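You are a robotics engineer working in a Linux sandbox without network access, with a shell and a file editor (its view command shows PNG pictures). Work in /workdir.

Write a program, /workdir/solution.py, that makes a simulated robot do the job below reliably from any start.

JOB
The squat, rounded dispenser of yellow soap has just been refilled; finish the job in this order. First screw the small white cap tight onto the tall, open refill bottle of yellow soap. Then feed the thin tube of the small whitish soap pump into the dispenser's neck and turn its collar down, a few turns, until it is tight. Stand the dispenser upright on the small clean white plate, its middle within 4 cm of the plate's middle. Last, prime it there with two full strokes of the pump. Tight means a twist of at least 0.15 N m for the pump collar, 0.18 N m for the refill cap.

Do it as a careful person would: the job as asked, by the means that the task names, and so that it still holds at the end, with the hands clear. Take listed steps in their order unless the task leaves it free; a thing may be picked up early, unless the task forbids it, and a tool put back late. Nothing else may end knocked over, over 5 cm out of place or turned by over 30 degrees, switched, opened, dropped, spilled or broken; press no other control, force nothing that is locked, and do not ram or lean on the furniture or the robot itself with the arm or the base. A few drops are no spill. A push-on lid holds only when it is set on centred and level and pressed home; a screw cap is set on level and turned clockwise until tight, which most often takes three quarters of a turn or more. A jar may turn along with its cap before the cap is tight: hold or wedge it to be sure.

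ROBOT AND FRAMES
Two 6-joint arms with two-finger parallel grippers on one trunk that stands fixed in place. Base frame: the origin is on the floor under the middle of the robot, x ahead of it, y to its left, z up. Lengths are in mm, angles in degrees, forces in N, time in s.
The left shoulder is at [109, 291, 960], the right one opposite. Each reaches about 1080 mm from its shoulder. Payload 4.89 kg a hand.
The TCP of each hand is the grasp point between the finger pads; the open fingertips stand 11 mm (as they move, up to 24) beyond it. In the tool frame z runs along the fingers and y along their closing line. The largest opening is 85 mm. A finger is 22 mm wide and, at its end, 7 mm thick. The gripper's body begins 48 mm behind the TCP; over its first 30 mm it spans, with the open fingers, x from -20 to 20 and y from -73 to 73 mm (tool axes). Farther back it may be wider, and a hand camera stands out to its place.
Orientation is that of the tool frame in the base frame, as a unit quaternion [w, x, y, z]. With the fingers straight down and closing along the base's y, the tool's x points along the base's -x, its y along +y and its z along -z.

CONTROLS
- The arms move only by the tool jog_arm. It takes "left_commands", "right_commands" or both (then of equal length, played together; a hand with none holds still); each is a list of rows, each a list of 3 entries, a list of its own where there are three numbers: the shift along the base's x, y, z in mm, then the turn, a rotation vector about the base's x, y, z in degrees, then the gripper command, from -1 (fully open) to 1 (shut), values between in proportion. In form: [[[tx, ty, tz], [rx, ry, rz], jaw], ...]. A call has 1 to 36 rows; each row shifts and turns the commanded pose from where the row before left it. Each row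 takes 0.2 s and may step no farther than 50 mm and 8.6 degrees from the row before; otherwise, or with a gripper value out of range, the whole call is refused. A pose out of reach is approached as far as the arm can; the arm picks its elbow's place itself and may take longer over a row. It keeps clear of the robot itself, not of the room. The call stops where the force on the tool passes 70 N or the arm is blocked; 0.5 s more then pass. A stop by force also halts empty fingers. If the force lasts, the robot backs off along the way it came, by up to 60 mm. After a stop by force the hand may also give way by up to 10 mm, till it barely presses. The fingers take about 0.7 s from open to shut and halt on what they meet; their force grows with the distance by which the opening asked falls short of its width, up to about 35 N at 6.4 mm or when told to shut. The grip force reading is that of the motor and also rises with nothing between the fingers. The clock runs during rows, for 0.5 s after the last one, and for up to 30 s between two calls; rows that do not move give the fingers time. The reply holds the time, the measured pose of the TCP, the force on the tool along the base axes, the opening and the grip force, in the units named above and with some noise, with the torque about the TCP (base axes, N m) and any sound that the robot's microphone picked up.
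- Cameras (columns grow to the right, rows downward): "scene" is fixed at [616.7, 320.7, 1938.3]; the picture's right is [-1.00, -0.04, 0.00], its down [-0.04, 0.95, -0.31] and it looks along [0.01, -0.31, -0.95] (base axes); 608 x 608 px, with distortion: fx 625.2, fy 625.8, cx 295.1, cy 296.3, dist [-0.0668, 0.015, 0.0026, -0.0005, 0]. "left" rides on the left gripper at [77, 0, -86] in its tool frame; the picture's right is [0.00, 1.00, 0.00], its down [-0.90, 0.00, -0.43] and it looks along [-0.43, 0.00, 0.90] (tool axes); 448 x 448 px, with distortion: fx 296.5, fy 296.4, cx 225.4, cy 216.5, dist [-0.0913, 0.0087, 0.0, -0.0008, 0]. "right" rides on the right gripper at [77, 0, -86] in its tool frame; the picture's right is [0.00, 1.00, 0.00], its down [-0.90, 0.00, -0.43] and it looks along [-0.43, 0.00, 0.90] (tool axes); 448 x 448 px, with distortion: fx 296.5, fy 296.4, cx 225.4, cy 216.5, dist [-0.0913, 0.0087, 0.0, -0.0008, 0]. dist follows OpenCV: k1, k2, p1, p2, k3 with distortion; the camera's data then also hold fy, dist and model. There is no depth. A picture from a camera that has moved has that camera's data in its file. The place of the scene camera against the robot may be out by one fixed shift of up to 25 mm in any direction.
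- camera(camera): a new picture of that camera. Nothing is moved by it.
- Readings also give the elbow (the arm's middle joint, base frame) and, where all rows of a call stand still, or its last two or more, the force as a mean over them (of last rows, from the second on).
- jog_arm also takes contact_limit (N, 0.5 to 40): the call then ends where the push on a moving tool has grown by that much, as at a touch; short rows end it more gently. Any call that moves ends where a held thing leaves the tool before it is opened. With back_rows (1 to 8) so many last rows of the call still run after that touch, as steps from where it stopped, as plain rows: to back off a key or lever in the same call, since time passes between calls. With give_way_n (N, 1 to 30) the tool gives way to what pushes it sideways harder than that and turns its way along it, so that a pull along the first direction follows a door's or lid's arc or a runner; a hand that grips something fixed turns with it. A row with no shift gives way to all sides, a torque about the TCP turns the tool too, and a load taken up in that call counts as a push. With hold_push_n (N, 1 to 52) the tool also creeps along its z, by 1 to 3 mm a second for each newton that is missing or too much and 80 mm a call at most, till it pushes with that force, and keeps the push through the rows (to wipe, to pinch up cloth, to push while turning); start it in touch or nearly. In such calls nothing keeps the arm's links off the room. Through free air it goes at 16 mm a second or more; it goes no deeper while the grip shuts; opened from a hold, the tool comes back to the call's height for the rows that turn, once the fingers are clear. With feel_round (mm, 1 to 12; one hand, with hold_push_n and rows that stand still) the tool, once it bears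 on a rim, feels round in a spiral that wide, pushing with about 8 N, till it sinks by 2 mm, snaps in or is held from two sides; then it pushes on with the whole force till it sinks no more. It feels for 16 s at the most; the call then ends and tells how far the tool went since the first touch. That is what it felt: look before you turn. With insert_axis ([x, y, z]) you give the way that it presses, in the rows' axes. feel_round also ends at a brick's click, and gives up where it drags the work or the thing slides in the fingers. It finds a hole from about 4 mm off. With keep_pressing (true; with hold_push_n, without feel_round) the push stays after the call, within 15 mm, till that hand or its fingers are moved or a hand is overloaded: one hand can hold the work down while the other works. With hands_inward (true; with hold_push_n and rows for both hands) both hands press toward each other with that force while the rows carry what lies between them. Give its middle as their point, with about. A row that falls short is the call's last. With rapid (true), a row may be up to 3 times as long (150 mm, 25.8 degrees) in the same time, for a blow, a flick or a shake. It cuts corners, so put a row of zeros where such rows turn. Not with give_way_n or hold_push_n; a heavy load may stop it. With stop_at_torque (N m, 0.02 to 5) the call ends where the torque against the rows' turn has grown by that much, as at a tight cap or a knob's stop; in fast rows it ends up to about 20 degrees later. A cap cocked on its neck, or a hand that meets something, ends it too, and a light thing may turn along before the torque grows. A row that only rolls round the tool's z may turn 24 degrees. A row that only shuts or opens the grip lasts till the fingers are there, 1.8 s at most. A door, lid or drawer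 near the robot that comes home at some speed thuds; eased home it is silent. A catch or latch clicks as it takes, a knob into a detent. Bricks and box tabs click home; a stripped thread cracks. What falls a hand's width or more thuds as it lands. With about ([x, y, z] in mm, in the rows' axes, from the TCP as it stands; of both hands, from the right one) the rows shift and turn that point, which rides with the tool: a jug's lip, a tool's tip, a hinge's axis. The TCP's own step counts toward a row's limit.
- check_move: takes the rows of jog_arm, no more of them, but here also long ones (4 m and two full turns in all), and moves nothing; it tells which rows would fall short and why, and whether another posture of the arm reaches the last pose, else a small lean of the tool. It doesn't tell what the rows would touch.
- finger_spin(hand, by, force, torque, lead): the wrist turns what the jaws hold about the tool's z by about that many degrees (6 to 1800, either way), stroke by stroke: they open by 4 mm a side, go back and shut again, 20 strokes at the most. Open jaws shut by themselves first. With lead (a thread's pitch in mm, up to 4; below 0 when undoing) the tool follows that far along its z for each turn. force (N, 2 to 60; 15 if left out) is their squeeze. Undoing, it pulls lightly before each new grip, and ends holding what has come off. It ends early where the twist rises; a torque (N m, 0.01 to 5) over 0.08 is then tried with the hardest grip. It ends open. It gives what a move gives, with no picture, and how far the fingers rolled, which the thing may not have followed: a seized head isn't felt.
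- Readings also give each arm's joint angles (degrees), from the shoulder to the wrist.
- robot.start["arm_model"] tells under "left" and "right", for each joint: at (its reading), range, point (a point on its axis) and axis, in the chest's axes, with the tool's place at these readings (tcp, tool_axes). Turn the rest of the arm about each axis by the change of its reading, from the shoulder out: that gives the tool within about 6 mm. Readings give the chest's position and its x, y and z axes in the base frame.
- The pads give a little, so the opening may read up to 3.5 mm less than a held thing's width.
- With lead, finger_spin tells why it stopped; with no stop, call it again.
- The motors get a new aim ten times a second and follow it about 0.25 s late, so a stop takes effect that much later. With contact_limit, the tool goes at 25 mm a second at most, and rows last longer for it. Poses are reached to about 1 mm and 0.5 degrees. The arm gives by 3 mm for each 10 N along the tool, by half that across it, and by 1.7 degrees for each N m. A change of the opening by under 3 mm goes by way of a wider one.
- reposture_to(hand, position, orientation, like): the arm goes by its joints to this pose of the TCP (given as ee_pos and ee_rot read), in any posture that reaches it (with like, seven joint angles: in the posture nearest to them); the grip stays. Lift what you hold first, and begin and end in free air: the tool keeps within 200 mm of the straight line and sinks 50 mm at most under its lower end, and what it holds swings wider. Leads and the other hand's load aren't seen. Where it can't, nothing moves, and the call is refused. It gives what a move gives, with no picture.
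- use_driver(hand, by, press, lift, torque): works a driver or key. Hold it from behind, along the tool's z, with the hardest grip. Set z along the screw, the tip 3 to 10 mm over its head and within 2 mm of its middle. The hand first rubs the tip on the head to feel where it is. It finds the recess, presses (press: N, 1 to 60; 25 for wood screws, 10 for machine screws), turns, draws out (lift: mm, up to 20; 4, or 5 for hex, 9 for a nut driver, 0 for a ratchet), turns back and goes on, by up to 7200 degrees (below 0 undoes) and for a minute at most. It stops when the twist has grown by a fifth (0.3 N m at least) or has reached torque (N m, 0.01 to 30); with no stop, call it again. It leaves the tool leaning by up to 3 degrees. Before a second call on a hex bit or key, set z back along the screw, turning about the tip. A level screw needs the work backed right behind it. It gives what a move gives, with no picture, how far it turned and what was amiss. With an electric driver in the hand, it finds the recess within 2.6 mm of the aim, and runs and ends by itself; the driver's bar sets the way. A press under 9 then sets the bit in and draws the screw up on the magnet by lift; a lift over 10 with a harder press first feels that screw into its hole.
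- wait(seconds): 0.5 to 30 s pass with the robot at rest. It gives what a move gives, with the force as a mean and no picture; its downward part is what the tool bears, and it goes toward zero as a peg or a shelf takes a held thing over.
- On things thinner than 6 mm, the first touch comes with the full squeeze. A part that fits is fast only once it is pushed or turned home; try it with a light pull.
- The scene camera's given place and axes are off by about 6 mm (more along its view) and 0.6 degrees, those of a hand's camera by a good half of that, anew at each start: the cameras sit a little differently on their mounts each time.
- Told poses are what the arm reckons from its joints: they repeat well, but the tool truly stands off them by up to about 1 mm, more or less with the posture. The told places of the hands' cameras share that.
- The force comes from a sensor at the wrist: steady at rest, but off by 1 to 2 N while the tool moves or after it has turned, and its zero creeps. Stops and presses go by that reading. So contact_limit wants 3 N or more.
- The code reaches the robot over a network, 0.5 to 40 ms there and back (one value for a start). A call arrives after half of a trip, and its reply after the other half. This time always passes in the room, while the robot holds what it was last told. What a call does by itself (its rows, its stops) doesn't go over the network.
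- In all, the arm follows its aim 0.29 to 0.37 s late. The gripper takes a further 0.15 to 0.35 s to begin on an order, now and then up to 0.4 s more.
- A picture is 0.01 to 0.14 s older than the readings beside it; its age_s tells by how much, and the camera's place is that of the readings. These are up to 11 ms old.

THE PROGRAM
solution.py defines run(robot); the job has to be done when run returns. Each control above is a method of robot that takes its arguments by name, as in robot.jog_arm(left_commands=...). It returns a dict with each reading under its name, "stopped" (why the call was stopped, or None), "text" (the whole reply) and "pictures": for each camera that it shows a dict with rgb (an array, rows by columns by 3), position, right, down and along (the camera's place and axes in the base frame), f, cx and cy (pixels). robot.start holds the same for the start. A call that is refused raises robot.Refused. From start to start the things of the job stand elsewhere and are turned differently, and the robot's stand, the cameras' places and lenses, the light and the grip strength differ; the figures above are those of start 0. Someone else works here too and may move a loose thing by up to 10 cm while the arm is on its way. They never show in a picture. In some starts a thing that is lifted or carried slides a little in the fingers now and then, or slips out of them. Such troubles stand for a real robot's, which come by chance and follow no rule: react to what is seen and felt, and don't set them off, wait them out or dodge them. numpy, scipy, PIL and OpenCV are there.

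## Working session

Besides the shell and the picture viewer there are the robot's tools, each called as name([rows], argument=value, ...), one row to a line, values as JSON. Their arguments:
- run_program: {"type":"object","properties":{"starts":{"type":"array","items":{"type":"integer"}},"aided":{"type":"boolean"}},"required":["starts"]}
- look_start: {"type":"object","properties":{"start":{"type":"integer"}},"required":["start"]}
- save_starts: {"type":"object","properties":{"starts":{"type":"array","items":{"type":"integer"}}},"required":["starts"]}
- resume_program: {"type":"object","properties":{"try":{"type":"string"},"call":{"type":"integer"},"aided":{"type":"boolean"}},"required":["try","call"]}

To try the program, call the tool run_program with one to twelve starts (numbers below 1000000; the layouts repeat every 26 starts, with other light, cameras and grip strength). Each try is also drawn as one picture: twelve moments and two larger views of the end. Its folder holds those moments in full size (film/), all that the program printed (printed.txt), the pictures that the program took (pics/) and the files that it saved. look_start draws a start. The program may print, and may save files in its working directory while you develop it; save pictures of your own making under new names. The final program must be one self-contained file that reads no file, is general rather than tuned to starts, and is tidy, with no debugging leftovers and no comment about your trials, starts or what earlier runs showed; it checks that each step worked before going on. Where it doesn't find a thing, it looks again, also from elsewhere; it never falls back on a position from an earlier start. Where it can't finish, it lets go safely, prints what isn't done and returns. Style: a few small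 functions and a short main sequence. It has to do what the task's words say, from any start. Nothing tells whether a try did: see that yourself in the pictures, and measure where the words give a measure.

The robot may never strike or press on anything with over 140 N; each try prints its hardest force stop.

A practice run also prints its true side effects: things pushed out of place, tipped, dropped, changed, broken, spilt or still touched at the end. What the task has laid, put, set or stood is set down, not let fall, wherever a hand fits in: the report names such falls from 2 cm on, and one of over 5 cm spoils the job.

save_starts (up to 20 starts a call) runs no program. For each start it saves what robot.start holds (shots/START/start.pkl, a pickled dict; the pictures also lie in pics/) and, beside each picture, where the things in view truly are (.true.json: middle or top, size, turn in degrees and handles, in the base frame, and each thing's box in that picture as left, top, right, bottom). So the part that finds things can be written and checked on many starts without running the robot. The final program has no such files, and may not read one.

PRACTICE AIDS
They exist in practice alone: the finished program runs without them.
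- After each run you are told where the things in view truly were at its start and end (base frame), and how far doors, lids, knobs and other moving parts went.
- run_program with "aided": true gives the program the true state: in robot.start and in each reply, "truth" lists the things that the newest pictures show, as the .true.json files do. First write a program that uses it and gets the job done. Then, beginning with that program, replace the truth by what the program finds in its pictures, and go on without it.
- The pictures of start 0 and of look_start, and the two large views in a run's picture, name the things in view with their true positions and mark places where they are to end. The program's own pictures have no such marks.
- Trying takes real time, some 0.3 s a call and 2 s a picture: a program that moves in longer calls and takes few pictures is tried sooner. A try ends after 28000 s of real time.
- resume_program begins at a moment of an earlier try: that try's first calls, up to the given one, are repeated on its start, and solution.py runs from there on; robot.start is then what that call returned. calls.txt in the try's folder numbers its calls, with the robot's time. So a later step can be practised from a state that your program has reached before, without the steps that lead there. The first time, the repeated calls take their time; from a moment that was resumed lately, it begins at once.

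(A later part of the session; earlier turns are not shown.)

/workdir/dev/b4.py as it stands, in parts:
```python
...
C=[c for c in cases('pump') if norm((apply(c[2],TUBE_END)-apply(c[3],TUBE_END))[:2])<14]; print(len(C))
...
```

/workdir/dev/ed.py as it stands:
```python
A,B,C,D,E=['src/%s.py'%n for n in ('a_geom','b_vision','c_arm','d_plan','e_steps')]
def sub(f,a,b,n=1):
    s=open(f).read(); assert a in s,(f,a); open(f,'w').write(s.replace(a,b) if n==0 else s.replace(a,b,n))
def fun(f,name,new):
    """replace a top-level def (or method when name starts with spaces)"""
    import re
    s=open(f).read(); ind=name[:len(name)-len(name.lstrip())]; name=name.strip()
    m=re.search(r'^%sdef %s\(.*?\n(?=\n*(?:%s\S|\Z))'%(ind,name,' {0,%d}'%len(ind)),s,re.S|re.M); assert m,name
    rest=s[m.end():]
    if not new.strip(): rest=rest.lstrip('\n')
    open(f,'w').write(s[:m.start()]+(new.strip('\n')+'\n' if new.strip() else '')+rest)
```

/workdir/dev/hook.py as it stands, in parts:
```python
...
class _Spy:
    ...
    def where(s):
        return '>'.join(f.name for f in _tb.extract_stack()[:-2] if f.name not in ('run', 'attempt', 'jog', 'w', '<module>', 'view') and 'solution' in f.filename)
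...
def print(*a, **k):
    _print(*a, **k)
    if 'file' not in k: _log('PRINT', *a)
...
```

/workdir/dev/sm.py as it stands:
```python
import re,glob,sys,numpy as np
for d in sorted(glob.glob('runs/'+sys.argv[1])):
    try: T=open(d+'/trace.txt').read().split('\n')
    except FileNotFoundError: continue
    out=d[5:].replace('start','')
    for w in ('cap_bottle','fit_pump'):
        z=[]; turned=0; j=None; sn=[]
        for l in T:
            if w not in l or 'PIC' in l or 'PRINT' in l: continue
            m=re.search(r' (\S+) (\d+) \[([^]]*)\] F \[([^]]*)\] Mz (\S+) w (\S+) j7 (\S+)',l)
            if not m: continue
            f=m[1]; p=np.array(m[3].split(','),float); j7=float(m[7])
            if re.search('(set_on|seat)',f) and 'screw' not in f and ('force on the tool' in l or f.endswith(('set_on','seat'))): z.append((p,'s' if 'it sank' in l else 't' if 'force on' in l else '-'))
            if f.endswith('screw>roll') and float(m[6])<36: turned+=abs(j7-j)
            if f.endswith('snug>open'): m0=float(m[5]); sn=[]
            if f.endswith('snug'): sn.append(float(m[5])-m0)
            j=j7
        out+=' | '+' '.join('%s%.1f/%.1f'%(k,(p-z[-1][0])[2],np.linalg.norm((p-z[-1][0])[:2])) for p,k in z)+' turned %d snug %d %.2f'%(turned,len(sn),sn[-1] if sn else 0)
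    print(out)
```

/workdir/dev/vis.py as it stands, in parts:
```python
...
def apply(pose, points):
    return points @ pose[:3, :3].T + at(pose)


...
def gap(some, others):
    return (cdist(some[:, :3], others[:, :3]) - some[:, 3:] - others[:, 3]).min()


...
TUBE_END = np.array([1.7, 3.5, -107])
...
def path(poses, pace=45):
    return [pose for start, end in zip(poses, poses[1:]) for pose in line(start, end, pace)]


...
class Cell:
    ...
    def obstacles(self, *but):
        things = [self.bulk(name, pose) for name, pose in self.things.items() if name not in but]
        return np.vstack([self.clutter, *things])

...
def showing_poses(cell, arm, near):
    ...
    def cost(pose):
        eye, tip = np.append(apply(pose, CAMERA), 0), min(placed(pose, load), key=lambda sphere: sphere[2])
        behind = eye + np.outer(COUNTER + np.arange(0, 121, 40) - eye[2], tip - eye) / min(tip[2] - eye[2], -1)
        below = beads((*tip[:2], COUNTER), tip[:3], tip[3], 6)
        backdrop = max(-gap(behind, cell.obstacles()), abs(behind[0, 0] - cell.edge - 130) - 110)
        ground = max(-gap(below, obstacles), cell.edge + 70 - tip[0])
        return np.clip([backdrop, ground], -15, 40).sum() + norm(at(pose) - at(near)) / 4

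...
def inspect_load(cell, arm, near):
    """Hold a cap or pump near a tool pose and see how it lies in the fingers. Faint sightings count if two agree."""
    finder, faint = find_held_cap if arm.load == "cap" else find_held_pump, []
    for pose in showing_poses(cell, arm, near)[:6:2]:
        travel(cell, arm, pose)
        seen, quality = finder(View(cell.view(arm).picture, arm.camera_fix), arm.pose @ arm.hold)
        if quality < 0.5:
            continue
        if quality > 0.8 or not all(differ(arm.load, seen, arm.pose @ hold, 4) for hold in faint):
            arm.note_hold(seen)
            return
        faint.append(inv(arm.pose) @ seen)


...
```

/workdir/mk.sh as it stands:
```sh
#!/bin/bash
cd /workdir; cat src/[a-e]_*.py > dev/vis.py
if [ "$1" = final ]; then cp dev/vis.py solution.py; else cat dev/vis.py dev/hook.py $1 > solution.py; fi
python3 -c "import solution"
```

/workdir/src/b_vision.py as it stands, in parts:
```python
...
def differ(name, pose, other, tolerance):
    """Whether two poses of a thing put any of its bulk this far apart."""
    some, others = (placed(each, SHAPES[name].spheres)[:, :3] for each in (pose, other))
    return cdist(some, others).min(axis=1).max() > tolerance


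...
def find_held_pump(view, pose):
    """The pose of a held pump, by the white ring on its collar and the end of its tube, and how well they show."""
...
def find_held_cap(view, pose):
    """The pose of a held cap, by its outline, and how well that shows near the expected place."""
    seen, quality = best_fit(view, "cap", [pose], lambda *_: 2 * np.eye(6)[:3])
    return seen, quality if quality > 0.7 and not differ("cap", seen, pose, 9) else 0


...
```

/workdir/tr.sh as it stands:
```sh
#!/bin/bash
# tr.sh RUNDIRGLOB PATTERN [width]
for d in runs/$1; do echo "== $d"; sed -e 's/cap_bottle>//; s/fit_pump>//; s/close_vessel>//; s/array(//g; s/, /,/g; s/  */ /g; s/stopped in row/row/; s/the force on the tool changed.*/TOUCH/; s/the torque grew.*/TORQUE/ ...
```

```bash
cd /workdir && ./tr.sh '027_*3018' 'pump err|in hand|mouth|PRINT' 210 | sed 's/Mz.*j7 [-0-9.]*//'; ./tr.sh '027_*' 'in hand' 80 | tr '\n' '|' | sed 's/==/\n/g; s/in hand//g'; python3 dev/sm.py '027*'
```

```text
== runs/027_start3018
 52.2 r look_at_mouth>look_down>travel>move 14 [739.4,-100.2,1146.0] F [0.5,0.7,1.0]  
 52.2 PIC 15 right look_at_mouth>look_down
 52.2 mouth [-0.2 -0.5 0. ]
 64.4 in hand q0.95 ([ 1.4, 0.3,-1.3]),[0.,0.,0.]))
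 142.0 l look_at_mouth>look_down>travel>move 13 [668.2,75.1,1088.5] F [0.4,0.1,0.6]  
 142.0 PIC 23 left look_at_mouth>look_down
 142.0 mouth [-0.6 1.2 0. ]
 153.1 l set_on>pick_up>move 6 [636.3,356.9,999.5] F [-0.4,0.5,0.7]  pump err [ 0.8 0.5 -0.4] [[1.0,0.02,0.0],-0.0] 
 158.2 l set_on>inspect_load>travel>move 21 [614.0,68.8,1173.6] F [3.6,0.0,-0.5]  pump err [-0.6 -0.9 0. ] [[0.01,0.0,-1.0],-0.0] 
 158.2 in hand q0.80 ([0.6,4. ,0.3]),[ 7.5,-4.8, 0.1]))
 160.0 l set_on>seat_part>move 5 [607.4,109.6,1173.2] F [3.9,-1.0,-0.7]  pump err [2.6 1.6 0.3] [[-0.09,-0.13,-0.99],-0.0] 
 162.6 l set_on>seat_part>feel_in>move 34 [608.3,109.2,1137.3] F [0.2,-0.6,1.0]  pump err [2.6 1.7 0.3] [[-0.09,-0.14,-0.99],-0.0] row 11 (left hand): TOUCH
 164.8 l set_on>seat_part>move 8 [609.0,110.1,1188.4] F [0.3,0.7,-0.1]  pump err [ 2.3 1.6 -0.6] [[-0.09,-0.14,-0.99],-0.0] 
 166.3 l set_on>inspect_load>travel>move 4 [613.0,149.3,1174.0] F [-0.2,0.1,0.6]  pump err [ 2.5 1.7 -0.2] [[-0.01,-0.01,-1.0],-0.0] 
 166.3 in hand q0.47 ([-3. ,-0. ,-0.1]),[-6. , 4.3, 0. ]))
 168.0 l set_on>inspect_load>travel>move 4 [612.3,68.5,1173.2] F [0.4,0.8,-0.3]  pump err [ 2.7 2. -0. ] [[-0.01,-0.01,-1.0],-0.0] 
 168.0 in hand q0.68 ([-4.3, 2. , 0.1]),[-0.5, 7.2, 0.9]))
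 170.1 l set_on>inspect_load>travel>move 6 [573.1,109.3,1174.0] F [0.3,0.9,0.9]  pump err [2.6 1.7 0.8] [[-0.01,-0.01,-1.0],-0.0] 
 170.1 in hand q0.73 ([-0.7, 1.7, 0.2]),[-2.5,-1.2,-0.4]))
 171.7 l set_on>seat_part>move 4 [607.6,110.1,1173.0] F [0.8,0.5,-0.4]  pump err [1.9 1.5 0.1] [[-0.09,-0.14,-0.99],-0.0] 
 174.3 l set_on>seat_part>feel_in>move 34 [608.8,109.5,1136.2] F [-0.1,-0.7,0.6]  pump err [ 2.1 0.9 -0.7] [[-0.09,-0.14,-0.99],-0.0] row 11 (left hand): TOUCH
 176.5 l set_on>seat_part>move 8 [609.6,109.6,1187.8] F [0.0,-0.1,-0.4]  pump err [ 1.9 1. -0.1] [[-0.09,-0.14,-0.99],-0.0] 
 178.0 l set_on>inspect_load>travel>move 4 [612.6,149.1,1173.9] F [-0.6,-0.2,0.5]  pump err [ 2.1 1.7 -0.4] [[-0.01,-0.01,-1.0],-0.0] 
 178.0 in hand q0.46 ([-2.3,-0.3,-0.1]),[-6. , 2.9,-0.2]))
 179.7 l set_on>inspect_load>travel>move 4 [613.0,69.5,1174.2] F [0.0,0.4,0.4]  pump err [ 2.4 0.9 -0. ] [[-0.01,-0.01,-1.0],-0.0] 
 179.7 in hand q0.65 ([-4.2, 2.3, 0.1]),[-0.5, 7.2, 0.9]))
 181.7 l set_on>inspect_load>travel>move 6 [572.8,108.9,1173.7] F [0.2,0.3,1.1]  pump err [2.3 1.3 0.5] [[-0.01,-0.01,-1.0],-0.0] 
 181.7 in hand q0.75 ([-0.9, 1.5, 0.1]),[-2.1,-1.3,-0.4]))
 183.3 l set_on>seat_part>move 4 [607.9,110.3,1173.0] F [-0.5,0.0,1.0]  pump err [2.5 1.8 0.1] [[-0.1,-0.14,-0.99],-0.0] 
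 186.1 l set_on>seat_part>feel_in>move 34 [608.5,110.1,1134.2] F [0.8,-0.8,0.3]  pump err [ 2.7 1.4 -0.2] [[-0.11,-0.16,-0.98],-0.0] row 11 (left hand): TOUCH
 188.3 l set_on>seat_part>move 8 [608.7,110.2,1188.0] F [-0.2,0.3,-1.4]  pump err [ 1.9 1.2 -0.5] [[-0.11,-0.15,-0.98],-0.0] 
 188.3 PRINT fit_pump: the pump does not go over the neck
 192.8 l clear_hands>lay_down>travel>move 19 [669.6,357.0,978.1] F [-4.1,1.1,0.0]  pump err [-0.2 -0.1 3.8] [[1.0,0.01,-0.04],-0.0] 
 199.0 l clear_hands>lay_down>lower>move 28 [669.7,357.5,928.2] F [0.3,-0.3,0.3]  pump err [-0.1 0.4 2.9] [[1.0,0.01,-0.04],-0.0] 
 227.9 l look_at_mouth>look_down>travel>move 13 [667.7,77.9,1088.5] F [0.8,-0.2,-0.3]  
 227.9 PIC 37 left look_at_mouth>look_down
 227.9 mouth [-0.1 1.2 0. ]
 239.0 l set_on>pick_up>move 7 [636.2,357.6,1000.0] F [0.3,0.2,0.3]  pump err [ 1. 0.3 -0.7] [[1.0,0.01,0.0],-0.0] 
 242.4 l set_on>inspect_load>travel>move 14 [613.6,188.1,1173.7] F [4.3,-0.9,-1.2]  pump err [ 0. -0.2 -0.2] [[0.0,0.0,-1.0],-0.0] 
 242.4 in hand q0.85 ([-1.1, 0.9,-0. ]),[ 0.4,-0.2, 0. ]))
 244.4 l set_on>seat_part>move 6 [609.0,111.2,1174.4] F [3.6,-0.4,-1.1]  pump err [-0.7 -1.4 -0.4] [[-0.01,0.0,-1.0],-0.0] 
 251.2 l set_on>seat_part>feel_in>move 34 [613.9,111.2,1050.1] F [0.9,-0.4,1.9]  pump err [-0.8 -1.2 -0.7] [[-0.01,0.0,-1.0],-0.0] row 31 (left hand): TOUCH
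 257.9 l set_on>seat_part>feel_in 3 [612.2,108.9,1042.9] F [1.8,-0.6,0.1]  pump err [-0.8 -0.8 -0.9] [[0.0,0.0,-1.0],-0.0] row 3 (left hand): it sank and bears again,or is held from two s
 273.7 l screw>roll 18 [600.5,101.7,1048.0] F [-2.0,-3.8,1.9]  pump err [ 0.5 -1.3 26.8] [[0.0,0.0,-1.0],-0.0] 
 288.0 l screw>roll 15 [600.8,101.6,1047.0] F [-3.1,-4.3,3.8]  pump err [-0.2 -1.4 27.9] [[0.0,0.0,-1.0],-0.0] 
 301.3 l screw>roll 15 [600.9,101.9,1044.9] F [-2.1,0.2,0.9]  pump err [ 0.9 -1.1 26.6] [[0.0,0.0,-1.0],-0.0] row 12 (left hand): TORQUE
 305.6 l screw>snug 3 [600.9,101.8,1045.0] F [-2.8,-0.5,-0.4]  pump err [ 0.9 -1.2 27. ] [[0.0,0.0,-1.0],-0.0] 
 306.8 l screw>snug 3 [600.9,101.8,1045.0] F [-2.1,-0.8,-0.4]  pump err [ 0.9 -1.2 27. ] [[0.0,0.0,-1.0],-0.0] 
 308.0 l screw>snug 3 [600.9,101.8,1045.0] F [-2.9,-0.2,-0.3]  pump err [ 0.9 -1.2 27. ] [[0.0,0.0,-1.0],-0.0] 
 309.2 l screw>snug 3 [600.9,101.8,1045.0] F [-2.2,-0.4,-0.4]  pump err [ 0.9 -1.2 27. ] [[0.0,0.0,-1.0],-0.0] 
 310.4 l screw>snug 3 [600.9,101.8,1045.0] F [-2.4,-0.2,-0.1]  pump err [ 0.9 -1.2 27. ] [[0.0,0.0,-1.0],-0.0] 
 311.6 l screw>snug 3 [600.9,101.8,1044.9] F [-2.6,-1.0,-0.1]  pump err [ 0.9 -1.2 26.9] [[0.0,0.0,-1.0],-0.0] 
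 312.8 l screw>snug 3 [600.9,101.8,1044.9] F [-2.9,-0.6,-0.4]  pump err [ 0.9 -1.2 26.9] [[0.0,0.0,-1.0],-0.0] 
 314.0 l screw>snug 3 [600.9,101.8,1044.9] F [-3.0,-1.0,0.0]  pump err [ 0.9 -1.2 26.9] [[0.0,0.0,-1.0],-0.0] 
 315.2 l screw>snug 3 [600.9,101.8,1044.9] F [-2.5,-1.0,-0.2]  pump err [ 0.9 -1.2 26.9] [[0.0,0.0,-1.0],-0.0] 
 316.4 l screw>snug 3 [600.9,101.9,1044.9] F [-2.7,0.7,0.5]  pump err [ 0.9 -0.1 26.9] [[0.0,0.0,-1.0],-0.0] 

 runs/027_start1039| 66.5  q0.90 ([ 0.6, 0.9,-1. ]),[0.,0.,0.]))| 183.5  q0.79 ([-0.4, 0.7,-0. ]),[-0.3,-0.5,-0. ]))| 185.0  q0.84 ([-0.5, 0.3, 0. ]),[-0.3,-0.5,-0. ]))|
 runs/027_start20| 68.2  q0.00 ([ 3.8, 1.5,-4.6]),[0.,0.,0.]))| 71.6  q0.87 ([ 0.8, 1.1,-1.5]),[0.,0.,0.]))| 168.5  q0.91 ([-0.6, 0.7, 0. ]),[ 0.5,-0.3,-0. ]))|
 runs/027_start2010| 69.0  q0.98 ([ 0.6, 2.7,-0.6]),[0.,0.,0.]))| 176.3  q0.70 ([-0.7, 0.8, 0. ]),[ 0.6,-0.4,-0. ]))| 178.0  q0.72 ([-0.9, 1.2, 0. ]),[ 0.9, 0.1,-0. ]))|
 runs/027_start22| 66.0  q0.86 ([ 0.4, 0.9,-0.1]),[0.,0.,0.]))| 199.2  q0.80 ([-1.1, 1.2, 0. ]),[ 0.5,-0.1,-0. ]))|
 runs/027_start3004| 97.2  q0.00 ([11.8,-3. ,-8.8]),[0.,0.,0.]))| 98.5  q0.00 ([ 34. , -8.9,-14. ]),[0.,0.,0.]))| 100.3  q0.00 ([ 5. ,-2.2,-1.2]),[0.,0.,0.]))| 198.7  q0.73 ([-0.7,-0.2, 0. ]),[-0.2,-0.1, 0. ]))| 200.3  q0.73 ([-0.8,-0.5, 0. ]),[-0.1,-0.2, 0. ]))|
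 runs/027_start3012| 67.2  q0.88 ([ 2. , 1.2,-1.9]),[0.,0.,0.]))| 185.4  q0.71 ([-2.2, 0.4, 0. ]),[0.3,0.1,0. ]))| 187.3  q0.94 ([-1.9, 0.9, 0. ]),[0.1,0.4,0. ]))|
 runs/027_start3013| 69.1  q0.00 ([ 5.7,-1.3,-3.5]),[0.,0.,0.]))| 71.7  q0.00 ([ 6.7,-0.7,-4.1]),[0.,0.,0.]))| 73.1  q0.00 ([ 6.7,-1. ,-4.2]),[0.,0.,0.]))| 198.4  q0.86 ([-0.8,-1.4, 0. ]),[ 0.1,-0.6, 0. ]))|
 runs/027_start3014| 67.7  q0.89 ([ 1.3, 0.7,-0.3]),[0.,0.,0.]))| 197.8  q0.83 ([-1.1, 0.4, 0. ]),[ 1. ,-0.6, 0. ]))|
 runs/027_start3015| 69.7  q0.90 ([ 0.8, 1.7,-1.4]),[0.,0.,0.]))| 207.3  q0.86 ([ 0.1,-0.2, 0. ]),[ 0.4,-0.4,-0. ]))|
 runs/027_start3016| 69.2  q0.88 ([ 0.4, 1. ,-1. ]),[0.,0.,0.]))| 193.4  q0.94 ([-0.4,-1.2,-0. ]),[0.,0.,0.]))|
 runs/027_start3017| 68.5  q0.84 ([ 0.7, 1.1,-0.3]),[0.,0.,0.]))| 190.9  q0.95 ([-0.1,-0.7, 0. ]),[ 0.5,-0.2,-0. ]))|
 runs/027_start3018| 64.4  q0.95 ([ 1.4, 0.3,-1.3]),[0.,0.,0.]))| 158.2  q0.80 ([0.6,4. ,0.3]),[ 7.5,-4.8, 0.1]))| 166.3  q0.47 ([-3. ,-0. ,-0.1]),[-6. , 4.3, 0. ]))| 168.0  q0.68 ([-4.3, 2. , 0.1]),[-0.5, 7.2, 0.9]))| 170.1  q0.73 ([-0.7, 1.7, 0.2]),[-2.5,-1.2,-0.4]))| 178.0  q0.46 ([-2.3,-0.3,-0.1]),[-6. , 2.9,-0.2]))| 179.7  q0.65 ([-4.2, 2.3, 0.1]),[-0.5, 7.2, 0.9]))| 181.7  q0.75 ([-0.9, 1.5, 0.1]),[-2.1,-1.3,-0.4]))| 242.4  q0.85 ([-1.1, 0.9,-0. ]),[ 0.4,-0.2, 0. ]))|027_1039 | t0.0/0.0 turned 447 snug 5 0.49 | t0.0/0.0 turned 556 snug 3 0.58
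027_20 | t0.0/0.0 turned 448 snug 4 0.77 | t0.0/0.0 turned 542 snug 5 0.68
027_2010 | t0.0/0.0 turned 446 snug 5 0.57 | t0.0/0.0 turned 544 snug 4 0.49
027_22 | t0.0/0.0 turned 448 snug 4 0.52 | t0.0/0.0 turned 538 snug 4 0.58
027_3004 | t0.0/0.0 turned 451 snug 4 0.44 | t0.0/0.0 turned 544 snug 5 0.44
027_3012 | t0.0/0.0 turned 445 snug 5 0.61 | t0.0/0.0 turned 535 snug 4 0.58
027_3013 | t0.0/0.0 turned 452 snug 4 0.51 | t0.0/0.0 turned 542 snug 5 0.49
027_3014 | t0.0/0.0 turned 453 snug 9 0.38 | t0.0/0.0 turned 573 snug 6 0.62
027_3015 | t0.0/0.0 turned 450 snug 4 0.53 | t0.0/0.0 turned 554 snug 2 0.65
027_3016 | t0.0/0.0 turned 447 snug 2 0.54 | t0.0/0.0 turned 537 snug 5 0.48
027_3017 | t0.0/0.0 turned 447 snug 4 0.74 | t0.0/0.0 turned 554 snug 2 0.64
027_3018 | t0.0/0.0 turned 448 snug 5 0.41 | t87.2/5.9 t86.1/5.4 t84.1/5.5 t0.0/0.0 turned 523 snug 10 0.44
```

```bash
cd /workdir && python3 dev/pv.py '027_start301[38]' 'inspect_load' ':12'
```

```text
(no output)
```

View /workdir/v/a.png

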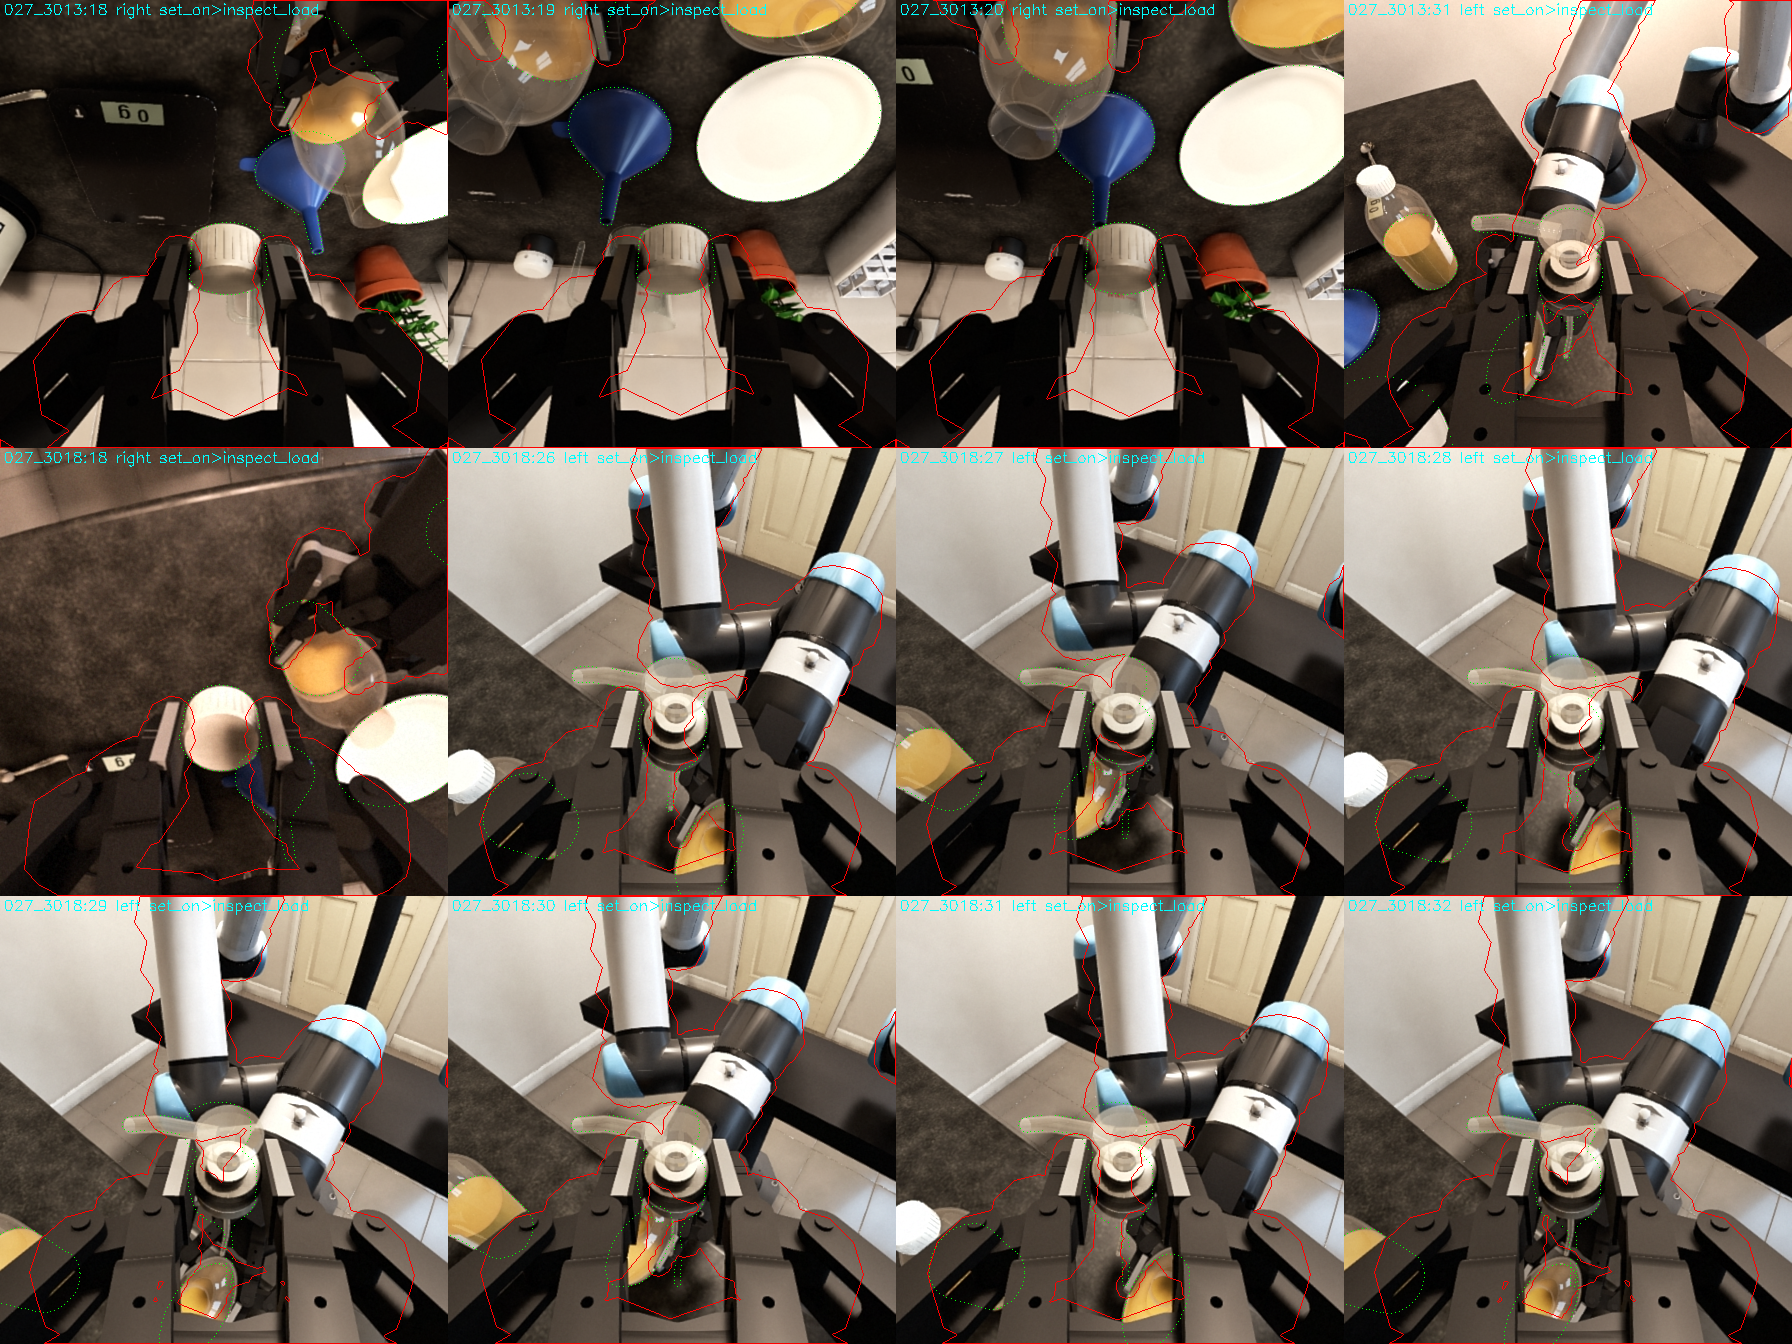

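```bash
cd /workdir && python3 - <<'E'
import sys; sys.path.insert(0,'dev')
from ed import *
sub(B,'''    """The pose of a held cap, by its outline, and how well that shows near the expected place."""''','''    """The pose of a held cap, by its outline, and whether that shows well near the expected place."""''')
sub(B,'''    return seen, quality if quality > 0.7 and not differ("cap", seen, pose, 9) else 0''','''    return seen, quality > 0.75 and not differ("cap", seen, pose, 9)''')
sub(E,'if quality > 0.8 or not all','if quality > 0.9 or not all')
sub(E,'backdrop = max(-gap(behind, cell.obstacles()),','backdrop = max(20 - gap(behind, cell.obstacles()),')
E
./mk.sh; python3 dev/b3.py none refresh >/dev/null 2>&1; cat > dev/b9.py <<'E'
import sys; sys.path.insert(0,'dev')
from b4 import *
R=[]
for e,v,P,T,tool in C:
    p,q=find_held_pump(v,P); R.append((q,norm((apply(p,TUBE_END)-apply(T,TUBE_END))[:2])))
A=np.array(R); print(np.round(np.percentile(A[A[:,1]<5,0],(0,5,10,20,30,50)),2).tolist(),'bad',[(C[i][0]['id'],round(float(A[i,0]),2),int(A[i,1])) for i in np.where(A[:,1]>=5)[0]])
E
python3 dev/b9.py
```

```text
106
[0.52, 0.67, 0.71, 0.74, 0.8, 0.89] bad [('014_1:27', 0.71, 17), ('020_20:28', 0.72, 16), ('020_20:29', 0.73, 12), ('023_2004:27', 0.72, 11), ('023_2014:30', 0.78, 11), ('027_3018:26', 0.8, 18)]
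```

run_program(starts=[3018,3019,3020,3021,3022,3023,3024,3025,3026,3027,3028,3029], aided=true)

```text
start 3018: the program ran to its end; ended at 311 s after 179 calls; force stops 0; side effects: none; picture: runs/028_start3018/film.png
truly, at the start (base frame, mm): soap refill bottle middle [687.0, -54.0, 993.0], turned 71.0 degrees; soap dispenser middle [602.0, 101.0, 965.0], turned -178.0 degrees; side plate top [890.0, 80.0, 906.0], turned -90.0 degrees; soap pump middle [653.0, 351.0, 912.0], slid to -0.0 (shut 0.0, open 11.0); refill cap middle [680.0, -250.0, 909.0], turned -90.0 degrees
truly, at the end (base frame, mm): soap refill bottle middle [686.0, -56.0, 993.0], turned 70.0 degrees; soap dispenser middle [890.0, 78.0, 972.0], turned 179.0 degrees; side plate top [890.0, 80.0, 906.0], turned -90.0 degrees; soap pump middle [888.0, 83.0, 1062.0], slid to -0.0 (shut 0.0, open 11.0)
truly, parts that move: soap pump slides from 0 (shut) to 11 (open) mm: -0 at the start, -0 to 11 on the way, -0 at the end; dishwasher program dial turns from 0 (shut) to 240 (open) degrees: 0 at the start, 0 to 0 on the way, 0 at the end; dishwasher power button slides from 0 (shut) to 2 (open) mm: -0 at the start, -0 to -0 on the way, -0 at the end; dishwasher start button slides from 0 (shut) to 2 (open) mm: -0 at the start, -0 to -0 on the way, -0 at the end; kitchen scale tare button slides from 0 (shut) to 2 (open) mm: -0 at the start, -0 to -0 on the way, -0 at the end; kettle switch turns from 0 (shut) to 14 (open) degrees: 0 at the start, 0 to 0 on the way, 0 at the end; top right drawer unit drawer slides from 0 (shut) to 575 (open) mm: 0 at the start, 0 to 0 on the way, 0 at the end; dial turns from 0 (shut) to 355 (open) degrees: 0 at the start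, 0 to 0 on the way, 0 at the end
sim time 311.3

start 3019: the program ran to its end; ended at 378 s after 195 calls; force stops 0; side effects: none; picture: runs/028_start3019/film.png
truly, at the start (base frame, mm): soap refill bottle middle [619.0, -219.0, 993.0], turned 35.0 degrees; soap dispenser middle [498.0, 33.0, 965.0], turned -91.0 degrees; side plate top [840.0, 30.0, 906.0], turned -90.0 degrees; soap pump middle [603.0, 301.0, 912.0], slid to -0.0 (shut 0.0, open 11.0); pump collar middle [685.0, 308.0, 914.0], turned -89.0 degrees
truly, at the end (base frame, mm): soap refill bottle middle [621.0, -220.0, 993.0], turned 34.0 degrees; soap dispenser middle [840.0, 30.0, 972.0], turned -39.0 degrees; side plate top [840.0, 30.0, 906.0], turned -90.0 degrees; soap pump middle [835.0, 28.0, 1062.0], slid to -0.0 (shut 0.0, open 11.0); refill cap middle [621.0, -220.0, 1079.0], turned 149.0 degrees
truly, parts that move: soap pump slides from 0 (shut) to 11 (open) mm: -0 at the start, -0 to 11 on the way, -0 at the end; dishwasher program dial turns from 0 (shut) to 240 (open) degrees: 0 at the start, 0 to 0 on the way, 0 at the end; dishwasher power button slides from 0 (shut) to 2 (open) mm: -0 at the start, -0 to -0 on the way, -0 at the end; kitchen scale tare button slides from 0 (shut) to 2 (open) mm: -0 at the start, -0 to -0 on the way, -0 at the end; top right drawer unit drawer slides from 0 (shut) to 575 (open) mm: 0 at the start, 0 to 0 on the way, 0 at the end; kettle switch turns from 0 (shut) to 14 (open) degrees: 0 at the start, 0 to 0 on the way, 0 at the end; second right drawer unit drawer slides from 0 (shut) to 575 (open) mm: 0 at the start, 0 to 0 on the way, 0 at the end; dial turns from 0 (shut) to 355 (open) degrees: 0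 at the start, 0 to 0 on the way, 0 at the end
stand_on_plate: the dispenser has slid down in the fingers
sim time 377.6

start 3020: the program ran to its end; ended at 318 s after 175 calls; force stops 0; side effects: none; picture: runs/028_start3020/film.png
truly, at the start (base frame, mm): soap refill bottle middle [594.0, -354.0, 993.0], turned -113.0 degrees; soap dispenser middle [715.0, 126.0, 965.0], turned 29.0 degrees; side plate top [890.0, 30.0, 906.0], turned -90.0 degrees; soap pump middle [653.0, 301.0, 912.0], slid to -0.0 (shut 0.0, open 11.0)
truly, at the end (base frame, mm): soap refill bottle middle [592.0, -355.0, 993.0], turned -122.0 degrees; soap dispenser middle [892.0, 29.0, 972.0], turned 21.0 degrees; side plate top [890.0, 30.0, 906.0], turned -90.0 degrees; soap pump middle [889.0, 33.0, 1062.0], slid to -0.0 (shut 0.0, open 11.0); refill cap middle [592.0, -355.0, 1079.0], turned -62.0 degrees
truly, parts that move: soap pump slides from 0 (shut) to 11 (open) mm: -0 at the start, -0 to 11 on the way, -0 at the end; dishwasher program dial turns from 0 (shut) to 240 (open) degrees: 0 at the start, 0 to 0 on the way, 0 at the end; dishwasher power button slides from 0 (shut) to 2 (open) mm: -0 at the start, -0 to -0 on the way, -0 at the end; dishwasher start button slides from 0 (shut) to 2 (open) mm: -0 at the start, -0 to -0 on the way, -0 at the end; kitchen scale tare button slides from 0 (shut) to 2 (open) mm: -0 at the start, -0 to -0 on the way, -0 at the end; top right drawer unit drawer slides from 0 (shut) to 575 (open) mm: 0 at the start, 0 to 0 on the way, 0 at the end; kettle switch turns from 0 (shut) to 14 (open) degrees: 0 at the start, 0 to 0 on the way, 0 at the end; second right drawer unit drawer slides from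 0 (shut) to 575 (open) mm: 0 at the start, 0 to 0 on the way, 0 at the end
sim time 317.9

start 3021: the program ran to its end; ended at 383 s after 200 calls; force stops 0; side effects: none; picture: runs/028_start3021/film.png
truly, at the start (base frame, mm): soap refill bottle middle [656.0, -174.0, 993.0], turned -9.0 degrees; soap dispenser middle [707.0, -23.0, 965.0], turned -17.0 degrees; side plate top [890.0, 80.0, 906.0], turned -90.0 degrees; soap pump middle [653.0, 351.0, 912.0], slid to -0.0 (shut 0.0, open 11.0); pump collar middle [735.0, 358.0, 914.0], turned -89.0 degrees
truly, at the end (base frame, mm): soap refill bottle middle [656.0, -174.0, 993.0], turned -9.0 degrees; soap dispenser middle [889.0, 80.0, 972.0], turned -1.0 degrees; side plate top [890.0, 80.0, 906.0], turned -90.0 degrees; soap pump middle [886.0, 85.0, 1062.0], slid to -0.0 (shut 0.0, open 11.0); refill cap middle [656.0, -174.0, 1079.0], turned 72.0 degrees
truly, parts that move: soap pump slides from 0 (shut) to 11 (open) mm: -0 at the start, -0 to 11 on the way, -0 at the end; dishwasher program dial turns from 0 (shut) to 240 (open) degrees: 0 at the start, 0 to 0 on the way, 0 at the end; dishwasher power button slides from 0 (shut) to 2 (open) mm: -0 at the start, -0 to -0 on the way, -0 at the end; kitchen scale tare button slides from 0 (shut) to 2 (open) mm: -0 at the start, -0 to -0 on the way, -0 at the end; top right drawer unit drawer slides from 0 (shut) to 575 (open) mm: 0 at the start, 0 to 0 on the way, 0 at the end; kettle switch turns from 0 (shut) to 14 (open) degrees: 0 at the start, 0 to 0 on the way, 0 at the end; kettle lid turns from 0 (shut) to 82 (open) degrees: -0 at the start, -0 to -0 on the way, -0 at the end; dial turns from 0 (shut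) to 355 (open) degrees: 0 at the start, 0 to 0 on the way, 0 at the end
sim time 382.5

start 3022: the program ran to its end; ended at 354 s after 199 calls; force stops 0; side effects: none; picture: runs/028_start3022/film.png
truly, at the start (base frame, mm): soap refill bottle middle [695.0, -40.0, 993.0], turned -46.0 degrees; soap dispenser middle [674.0, 270.0, 965.0], turned 167.0 degrees; side plate top [862.0, 113.0, 906.0], turned 0.0 degrees; soap pump middle [653.0, 351.0, 912.0], slid to -0.0 (shut 0.0, open 11.0); pump collar middle [735.0, 358.0, 914.0], turned -89.0 degrees
truly, at the end (base frame, mm): soap refill bottle middle [695.0, -41.0, 993.0], turned -48.0 degrees; soap dispenser middle [860.0, 113.0, 972.0], turned 179.0 degrees; side plate top [862.0, 113.0, 906.0], turned 0.0 degrees; soap pump middle [859.0, 118.0, 1062.0], slid to -0.0 (shut 0.0, open 11.0)
truly, parts that move: soap pump slides from 0 (shut) to 11 (open) mm: -0 at the start, -0 to 11 on the way, -0 at the end; dishwasher program dial turns from 0 (shut) to 240 (open) degrees: 0 at the start, 0 to 0 on the way, 0 at the end; dishwasher power button slides from 0 (shut) to 2 (open) mm: -0 at the start, -0 to -0 on the way, -0 at the end; dishwasher start button slides from 0 (shut) to 2 (open) mm: -0 at the start, -0 to -0 on the way, -0 at the end; kitchen scale tare button slides from 0 (shut) to 2 (open) mm: -0 at the start, -0 to -0 on the way, -0 at the end; top right drawer unit drawer slides from 0 (shut) to 575 (open) mm: 0 at the start, 0 to 0 on the way, 0 at the end; kettle switch turns from 0 (shut) to 14 (open) degrees: 0 at the start, 0 to 0 on the way, 0 at the end
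stand_on_plate: the dispenser has slid down in the fingers
sim time 354.0

start 3023: the program ran to its end; ended at 337 s after 189 calls; force stops 0; side effects: none; picture: runs/028_start3023/film.png
truly, at the start (base frame, mm): soap refill bottle middle [663.0, -65.0, 993.0], turned 67.0 degrees; soap dispenser middle [725.0, 177.0, 965.0], turned 167.0 degrees; side plate top [890.0, 30.0, 906.0], turned -90.0 degrees; soap pump middle [653.0, 301.0, 912.0], slid to -0.0 (shut 0.0, open 11.0); refill cap middle [680.0, -300.0, 909.0], turned -90.0 degrees
truly, at the end (base frame, mm): soap refill bottle middle [663.0, -66.0, 993.0], turned 66.0 degrees; soap dispenser middle [891.0, 29.0, 972.0], turned -180.0 degrees; side plate top [890.0, 30.0, 906.0], turned -90.0 degrees; soap pump middle [889.0, 34.0, 1062.0], slid to -0.0 (shut 0.0, open 11.0)
truly, parts that move: soap pump slides from 0 (shut) to 11 (open) mm: -0 at the start, -0 to 11 on the way, -0 at the end; dishwasher program dial turns from 0 (shut) to 240 (open) degrees: 0 at the start, 0 to 0 on the way, 0 at the end; dishwasher power button slides from 0 (shut) to 2 (open) mm: -0 at the start, -0 to -0 on the way, -0 at the end; dishwasher start button slides from 0 (shut) to 2 (open) mm: -0 at the start, -0 to -0 on the way, -0 at the end; kitchen scale tare button slides from 0 (shut) to 2 (open) mm: -0 at the start, -0 to -0 on the way, -0 at the end; kettle switch turns from 0 (shut) to 14 (open) degrees: 0 at the start, 0 to 0 on the way, 0 at the end; top right drawer unit drawer slides from 0 (shut) to 575 (open) mm: 0 at the start, 0 to 0 on the way, 0 at the end
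sim time 337.3

start 3024: the program ran to its end; ended at 322 s after 169 calls; force stops 0; side effects: none; picture: runs/028_start3024/film.png
truly, at the start (base frame, mm): soap refill bottle middle [563.0, 65.0, 993.0], turned -133.0 degrees; soap dispenser middle [632.0, -95.0, 965.0], turned 107.0 degrees; side plate top [840.0, 30.0, 906.0], turned -90.0 degrees; soap pump middle [603.0, 301.0, 912.0], slid to -0.0 (shut 0.0, open 11.0); refill cap middle [630.0, -300.0, 909.0], turned -90.0 degrees
truly, at the end (base frame, mm): soap refill bottle middle [563.0, 63.0, 993.0], turned -134.0 degrees; soap dispenser middle [839.0, 29.0, 972.0], turned 39.0 degrees; side plate top [840.0, 30.0, 906.0], turned -90.0 degrees; soap pump middle [842.0, 33.0, 1062.0], slid to -0.0 (shut 0.0, open 11.0); refill cap middle [563.0, 63.0, 1079.0], turned -160.0 degrees
truly, parts that move: soap pump slides from 0 (shut) to 11 (open) mm: -0 at the start, -0 to 11 on the way, -0 at the end; dishwasher program dial turns from 0 (shut) to 240 (open) degrees: 0 at the start, 0 to 0 on the way, 0 at the end; kitchen scale tare button slides from 0 (shut) to 2 (open) mm: -0 at the start, -0 to -0 on the way, -0 at the end; top right drawer unit drawer slides from 0 (shut) to 575 (open) mm: 0 at the start, 0 to 0 on the way, 0 at the end; kettle switch turns from 0 (shut) to 14 (open) degrees: 0 at the start, 0 to 0 on the way, 0 at the end
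sim time 322.2

start 3025: the program ran to its end; ended at 337 s after 185 calls; force stops 0; side effects: none; picture: runs/028_start3025/film.png
truly, at the start (base frame, mm): soap refill bottle middle [623.0, -108.0, 993.0], turned 179.0 degrees; soap dispenser middle [621.0, 295.0, 965.0], turned -92.0 degrees; side plate top [905.0, 109.0, 906.0], turned 91.0 degrees; soap pump middle [703.0, 351.0, 912.0], slid to -0.0 (shut 0.0, open 11.0); pump collar middle [785.0, 358.0, 914.0], turned -89.0 degrees
truly, at the end (base frame, mm): soap refill bottle middle [623.0, -108.0, 993.0], turned 179.0 degrees; soap dispenser middle [904.0, 109.0, 972.0], turned 180.0 degrees; side plate top [905.0, 109.0, 906.0], turned 91.0 degrees; soap pump middle [903.0, 114.0, 1062.0], slid to -0.0 (shut 0.0, open 11.0); refill cap middle [623.0, -108.0, 1079.0], turned -171.0 degrees
truly, parts that move: soap pump slides from 0 (shut) to 11 (open) mm: -0 at the start, -0 to 11 on the way, -0 at the end; dishwasher program dial turns from 0 (shut) to 240 (open) degrees: 0 at the start, 0 to 0 on the way, 0 at the end; dishwasher power button slides from 0 (shut) to 2 (open) mm: -0 at the start, -0 to -0 on the way, -0 at the end; dishwasher start button slides from 0 (shut) to 2 (open) mm: -0 at the start, -0 to -0 on the way, -0 at the end; kitchen scale tare button slides from 0 (shut) to 2 (open) mm: -0 at the start, -0 to -0 on the way, -0 at the end; top right drawer unit drawer slides from 0 (shut) to 575 (open) mm: 0 at the start, 0 to 0 on the way, 0 at the end; kettle switch turns from 0 (shut) to 14 (open) degrees: 0 at the start, 0 to 0 on the way, 0 at the end; second right drawer unit drawer slides from 0 (shut) to 575 (open) mm: 0 at the start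, 0 to 0 on the way, 0 at the end
sim time 337.0

start 3026: the program ran to its end; ended at 473 s after 247 calls; force stops 0; side effects: none; picture: runs/028_start3026/film.png
truly, at the start (base frame, mm): soap refill bottle middle [740.0, -12.0, 993.0], turned -135.0 degrees; soap dispenser middle [754.0, 269.0, 965.0], turned 71.0 degrees; side plate top [940.0, 80.0, 906.0], turned -90.0 degrees; soap pump middle [703.0, 351.0, 912.0], slid to -0.0 (shut 0.0, open 11.0); pump collar middle [785.0, 358.0, 914.0], turned -89.0 degrees
truly, at the end (base frame, mm): soap refill bottle middle [742.0, -9.0, 993.0], turned -133.0 degrees; soap dispenser middle [939.0, 79.0, 972.0], turned -19.0 degrees; side plate top [940.0, 80.0, 906.0], turned -90.0 degrees; soap pump middle [942.0, 84.0, 1062.0], slid to -0.0 (shut 0.0, open 11.0)
truly, parts that move: soap pump slides from 0 (shut) to 11 (open) mm: -0 at the start, -0 to 11 on the way, -0 at the end; dishwasher program dial turns from 0 (shut) to 240 (open) degrees: 0 at the start, 0 to 0 on the way, 0 at the end; dishwasher power button slides from 0 (shut) to 2 (open) mm: -0 at the start, -0 to -0 on the way, -0 at the end; dishwasher start button slides from 0 (shut) to 2 (open) mm: -0 at the start, -0 to -0 on the way, -0 at the end; kitchen scale tare button slides from 0 (shut) to 2 (open) mm: -0 at the start, -0 to -0 on the way, -0 at the end; kettle switch turns from 0 (shut) to 14 (open) degrees: 0 at the start, 0 to 0 on the way, 0 at the end; kettle lid turns from 0 (shut) to 82 (open) degrees: -0 at the start, -0 to -0 on the way, -0 at the end; dial turns from 0 (shut) to 355 (open) degrees: 0 at the start, 0 to 0 on the way, 0 at the end
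cap_bottle: the cap has slipped
cap_bottle: the right arm: stopped in row 1 (right hand): the held thing left the tool; the commanded pose is now the measured one
sim time 472.8

start 3027: the program ran to its end; ended at 343 s after 184 calls; force stops 0; side effects: none; picture: runs/028_start3027/film.png
truly, at the start (base frame, mm): soap refill bottle middle [636.0, -105.0, 993.0], turned 110.0 degrees; soap dispenser middle [657.0, 69.0, 965.0], turned 142.0 degrees; side plate top [890.0, 80.0, 906.0], turned -90.0 degrees; soap pump middle [653.0, 351.0, 912.0], slid to -0.0 (shut 0.0, open 11.0); pump collar middle [735.0, 358.0, 914.0], turned -89.0 degrees; refill cap middle [680.0, -250.0, 909.0], turned -90.0 degrees
truly, at the end (base frame, mm): soap refill bottle middle [638.0, -102.0, 993.0], turned 113.0 degrees; soap dispenser middle [881.0, 77.0, 972.0], turned -179.0 degrees; soap pump middle [880.0, 82.0, 1062.0], slid to -0.0 (shut 0.0, open 11.0)
truly, parts that move: soap pump slides from 0 (shut) to 11 (open) mm: -0 at the start, -0 to 11 on the way, -0 at the end; dishwasher program dial turns from 0 (shut) to 240 (open) degrees: 0 at the start, 0 to 0 on the way, 0 at the end; dishwasher start button slides from 0 (shut) to 2 (open) mm: -0 at the start, -0 to -0 on the way, -0 at the end; kitchen scale tare button slides from 0 (shut) to 2 (open) mm: -0 at the start, -0 to -0 on the way, -0 at the end; kettle switch turns from 0 (shut) to 14 (open) degrees: 0 at the start, 0 to 0 on the way, 0 at the end; top right drawer unit drawer slides from 0 (shut) to 575 (open) mm: 0 at the start, 0 to 0 on the way, 0 at the end; dial turns from 0 (shut) to 355 (open) degrees: 0 at the start, 0 to 0 on the way, 0 at the end
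sim time 343.3

start 3028: the program ran to its end; ended at 138 s after 77 calls; force stops 0; side effects: none; picture: runs/028_start3028/film.png
truly, at the start (base frame, mm): soap refill bottle middle [615.0, -222.0, 993.0], turned 111.0 degrees; soap dispenser middle [516.0, 122.0, 965.0], turned 62.0 degrees; side plate top [762.0, 58.0, 906.0], turned -14.0 degrees; soap pump middle [603.0, 301.0, 912.0], slid to -0.0 (shut 0.0, open 11.0); pump collar middle [685.0, 308.0, 914.0], turned -89.0 degrees
truly, at the end (base frame, mm): soap refill bottle middle [615.0, -223.0, 993.0], turned 111.0 degrees; soap dispenser middle [516.0, 122.0, 965.0], turned 62.0 degrees; side plate top [762.0, 58.0, 906.0], turned -14.0 degrees; soap pump middle [603.0, 301.0, 912.0], slid to -0.0 (shut 0.0, open 11.0); refill cap middle [630.0, -300.0, 909.0], turned -90.0 degrees; pump collar middle [685.0, 308.0, 914.0], turned -89.0 degrees
truly, parts that move: soap pump slides from 0 (shut) to 11 (open) mm: -0 at the start, -0 to -0 on the way, -0 at the end; dishwasher program dial turns from 0 (shut) to 240 (open) degrees: 0 at the start, 0 to 0 on the way, 0 at the end; dishwasher power button slides from 0 (shut) to 2 (open) mm: -0 at the start, -0 to -0 on the way, -0 at the end; kitchen scale tare button slides from 0 (shut) to 2 (open) mm: -0 at the start, -0 to -0 on the way, -0 at the end; top right drawer unit drawer slides from 0 (shut) to 575 (open) mm: 0 at the start, 0 to 0 on the way, 0 at the end; kettle switch turns from 0 (shut) to 14 (open) degrees: 0 at the start, 0 to 0 on the way, 0 at the end; kettle lid turns from 0 (shut) to 82 (open) degrees: -0 at the start, -0 to -0 on the way, -0 at the end
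cap_bottle: the cap may have been moved
cap_bottle: there is no room to get at the cap
cap_bottle: there is no room to get at the cap
cap_bottle: there is no room to get at the cap
cap_bottle: there is no room to get at the cap
cap_bottle: there is no room to get at the cap
cap_bottle: there is no room to get at the cap
Not done: screw the cap onto the refill bottle; screw the pump into the dispenser; stand the dispenser on the plate; prime the pump with two strokes; leave the refill bottle in its place; leave the dispenser on the plate
sim time 138.4

start 3029: the program ran to its end; ended at 345 s after 185 calls; force stops 0; side effects: none; picture: runs/028_start3029/film.png
truly, at the start (base frame, mm): soap refill bottle middle [518.0, -292.0, 993.0], turned 127.0 degrees; soap dispenser middle [522.0, 153.0, 965.0], turned 101.0 degrees; side plate top [804.0, 26.0, 906.0], turned -2.0 degrees; soap pump middle [603.0, 251.0, 912.0], slid to -0.0 (shut 0.0, open 11.0)
truly, at the end (base frame, mm): soap refill bottle middle [518.0, -290.0, 993.0], turned 129.0 degrees; soap dispenser middle [802.0, 27.0, 972.0], turned 159.0 degrees; side plate top [804.0, 26.0, 906.0], turned -2.0 degrees; soap pump middle [797.0, 27.0, 1062.0], slid to -0.0 (shut 0.0, open 11.0); refill cap middle [518.0, -290.0, 1079.0], turned 141.0 degrees
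truly, parts that move: soap pump slides from 0 (shut) to 11 (open) mm: -0 at the start, -0 to 11 on the way, -0 at the end; dishwasher program dial turns from 0 (shut) to 240 (open) degrees: 0 at the start, 0 to 0 on the way, 0 at the end; dishwasher power button slides from 0 (shut) to 2 (open) mm: -0 at the start, -0 to -0 on the way, -0 at the end; kitchen scale tare button slides from 0 (shut) to 2 (open) mm: -0 at the start, -0 to -0 on the way, -0 at the end; top right drawer unit drawer slides from 0 (shut) to 575 (open) mm: 0 at the start, 0 to 0 on the way, 0 at the end; kettle switch turns from 0 (shut) to 14 (open) degrees: 0 at the start, 0 to 0 on the way, 0 at the end; second right drawer unit drawer slides from 0 (shut) to 575 (open) mm: 0 at the start, 0 to 0 on the way, 0 at the end; dishwasher start button slides from 0 (shut) to 2 (open) mm: -0 at the start, -0 to -0 on the way, -0 at the end
sim time 344.8
```

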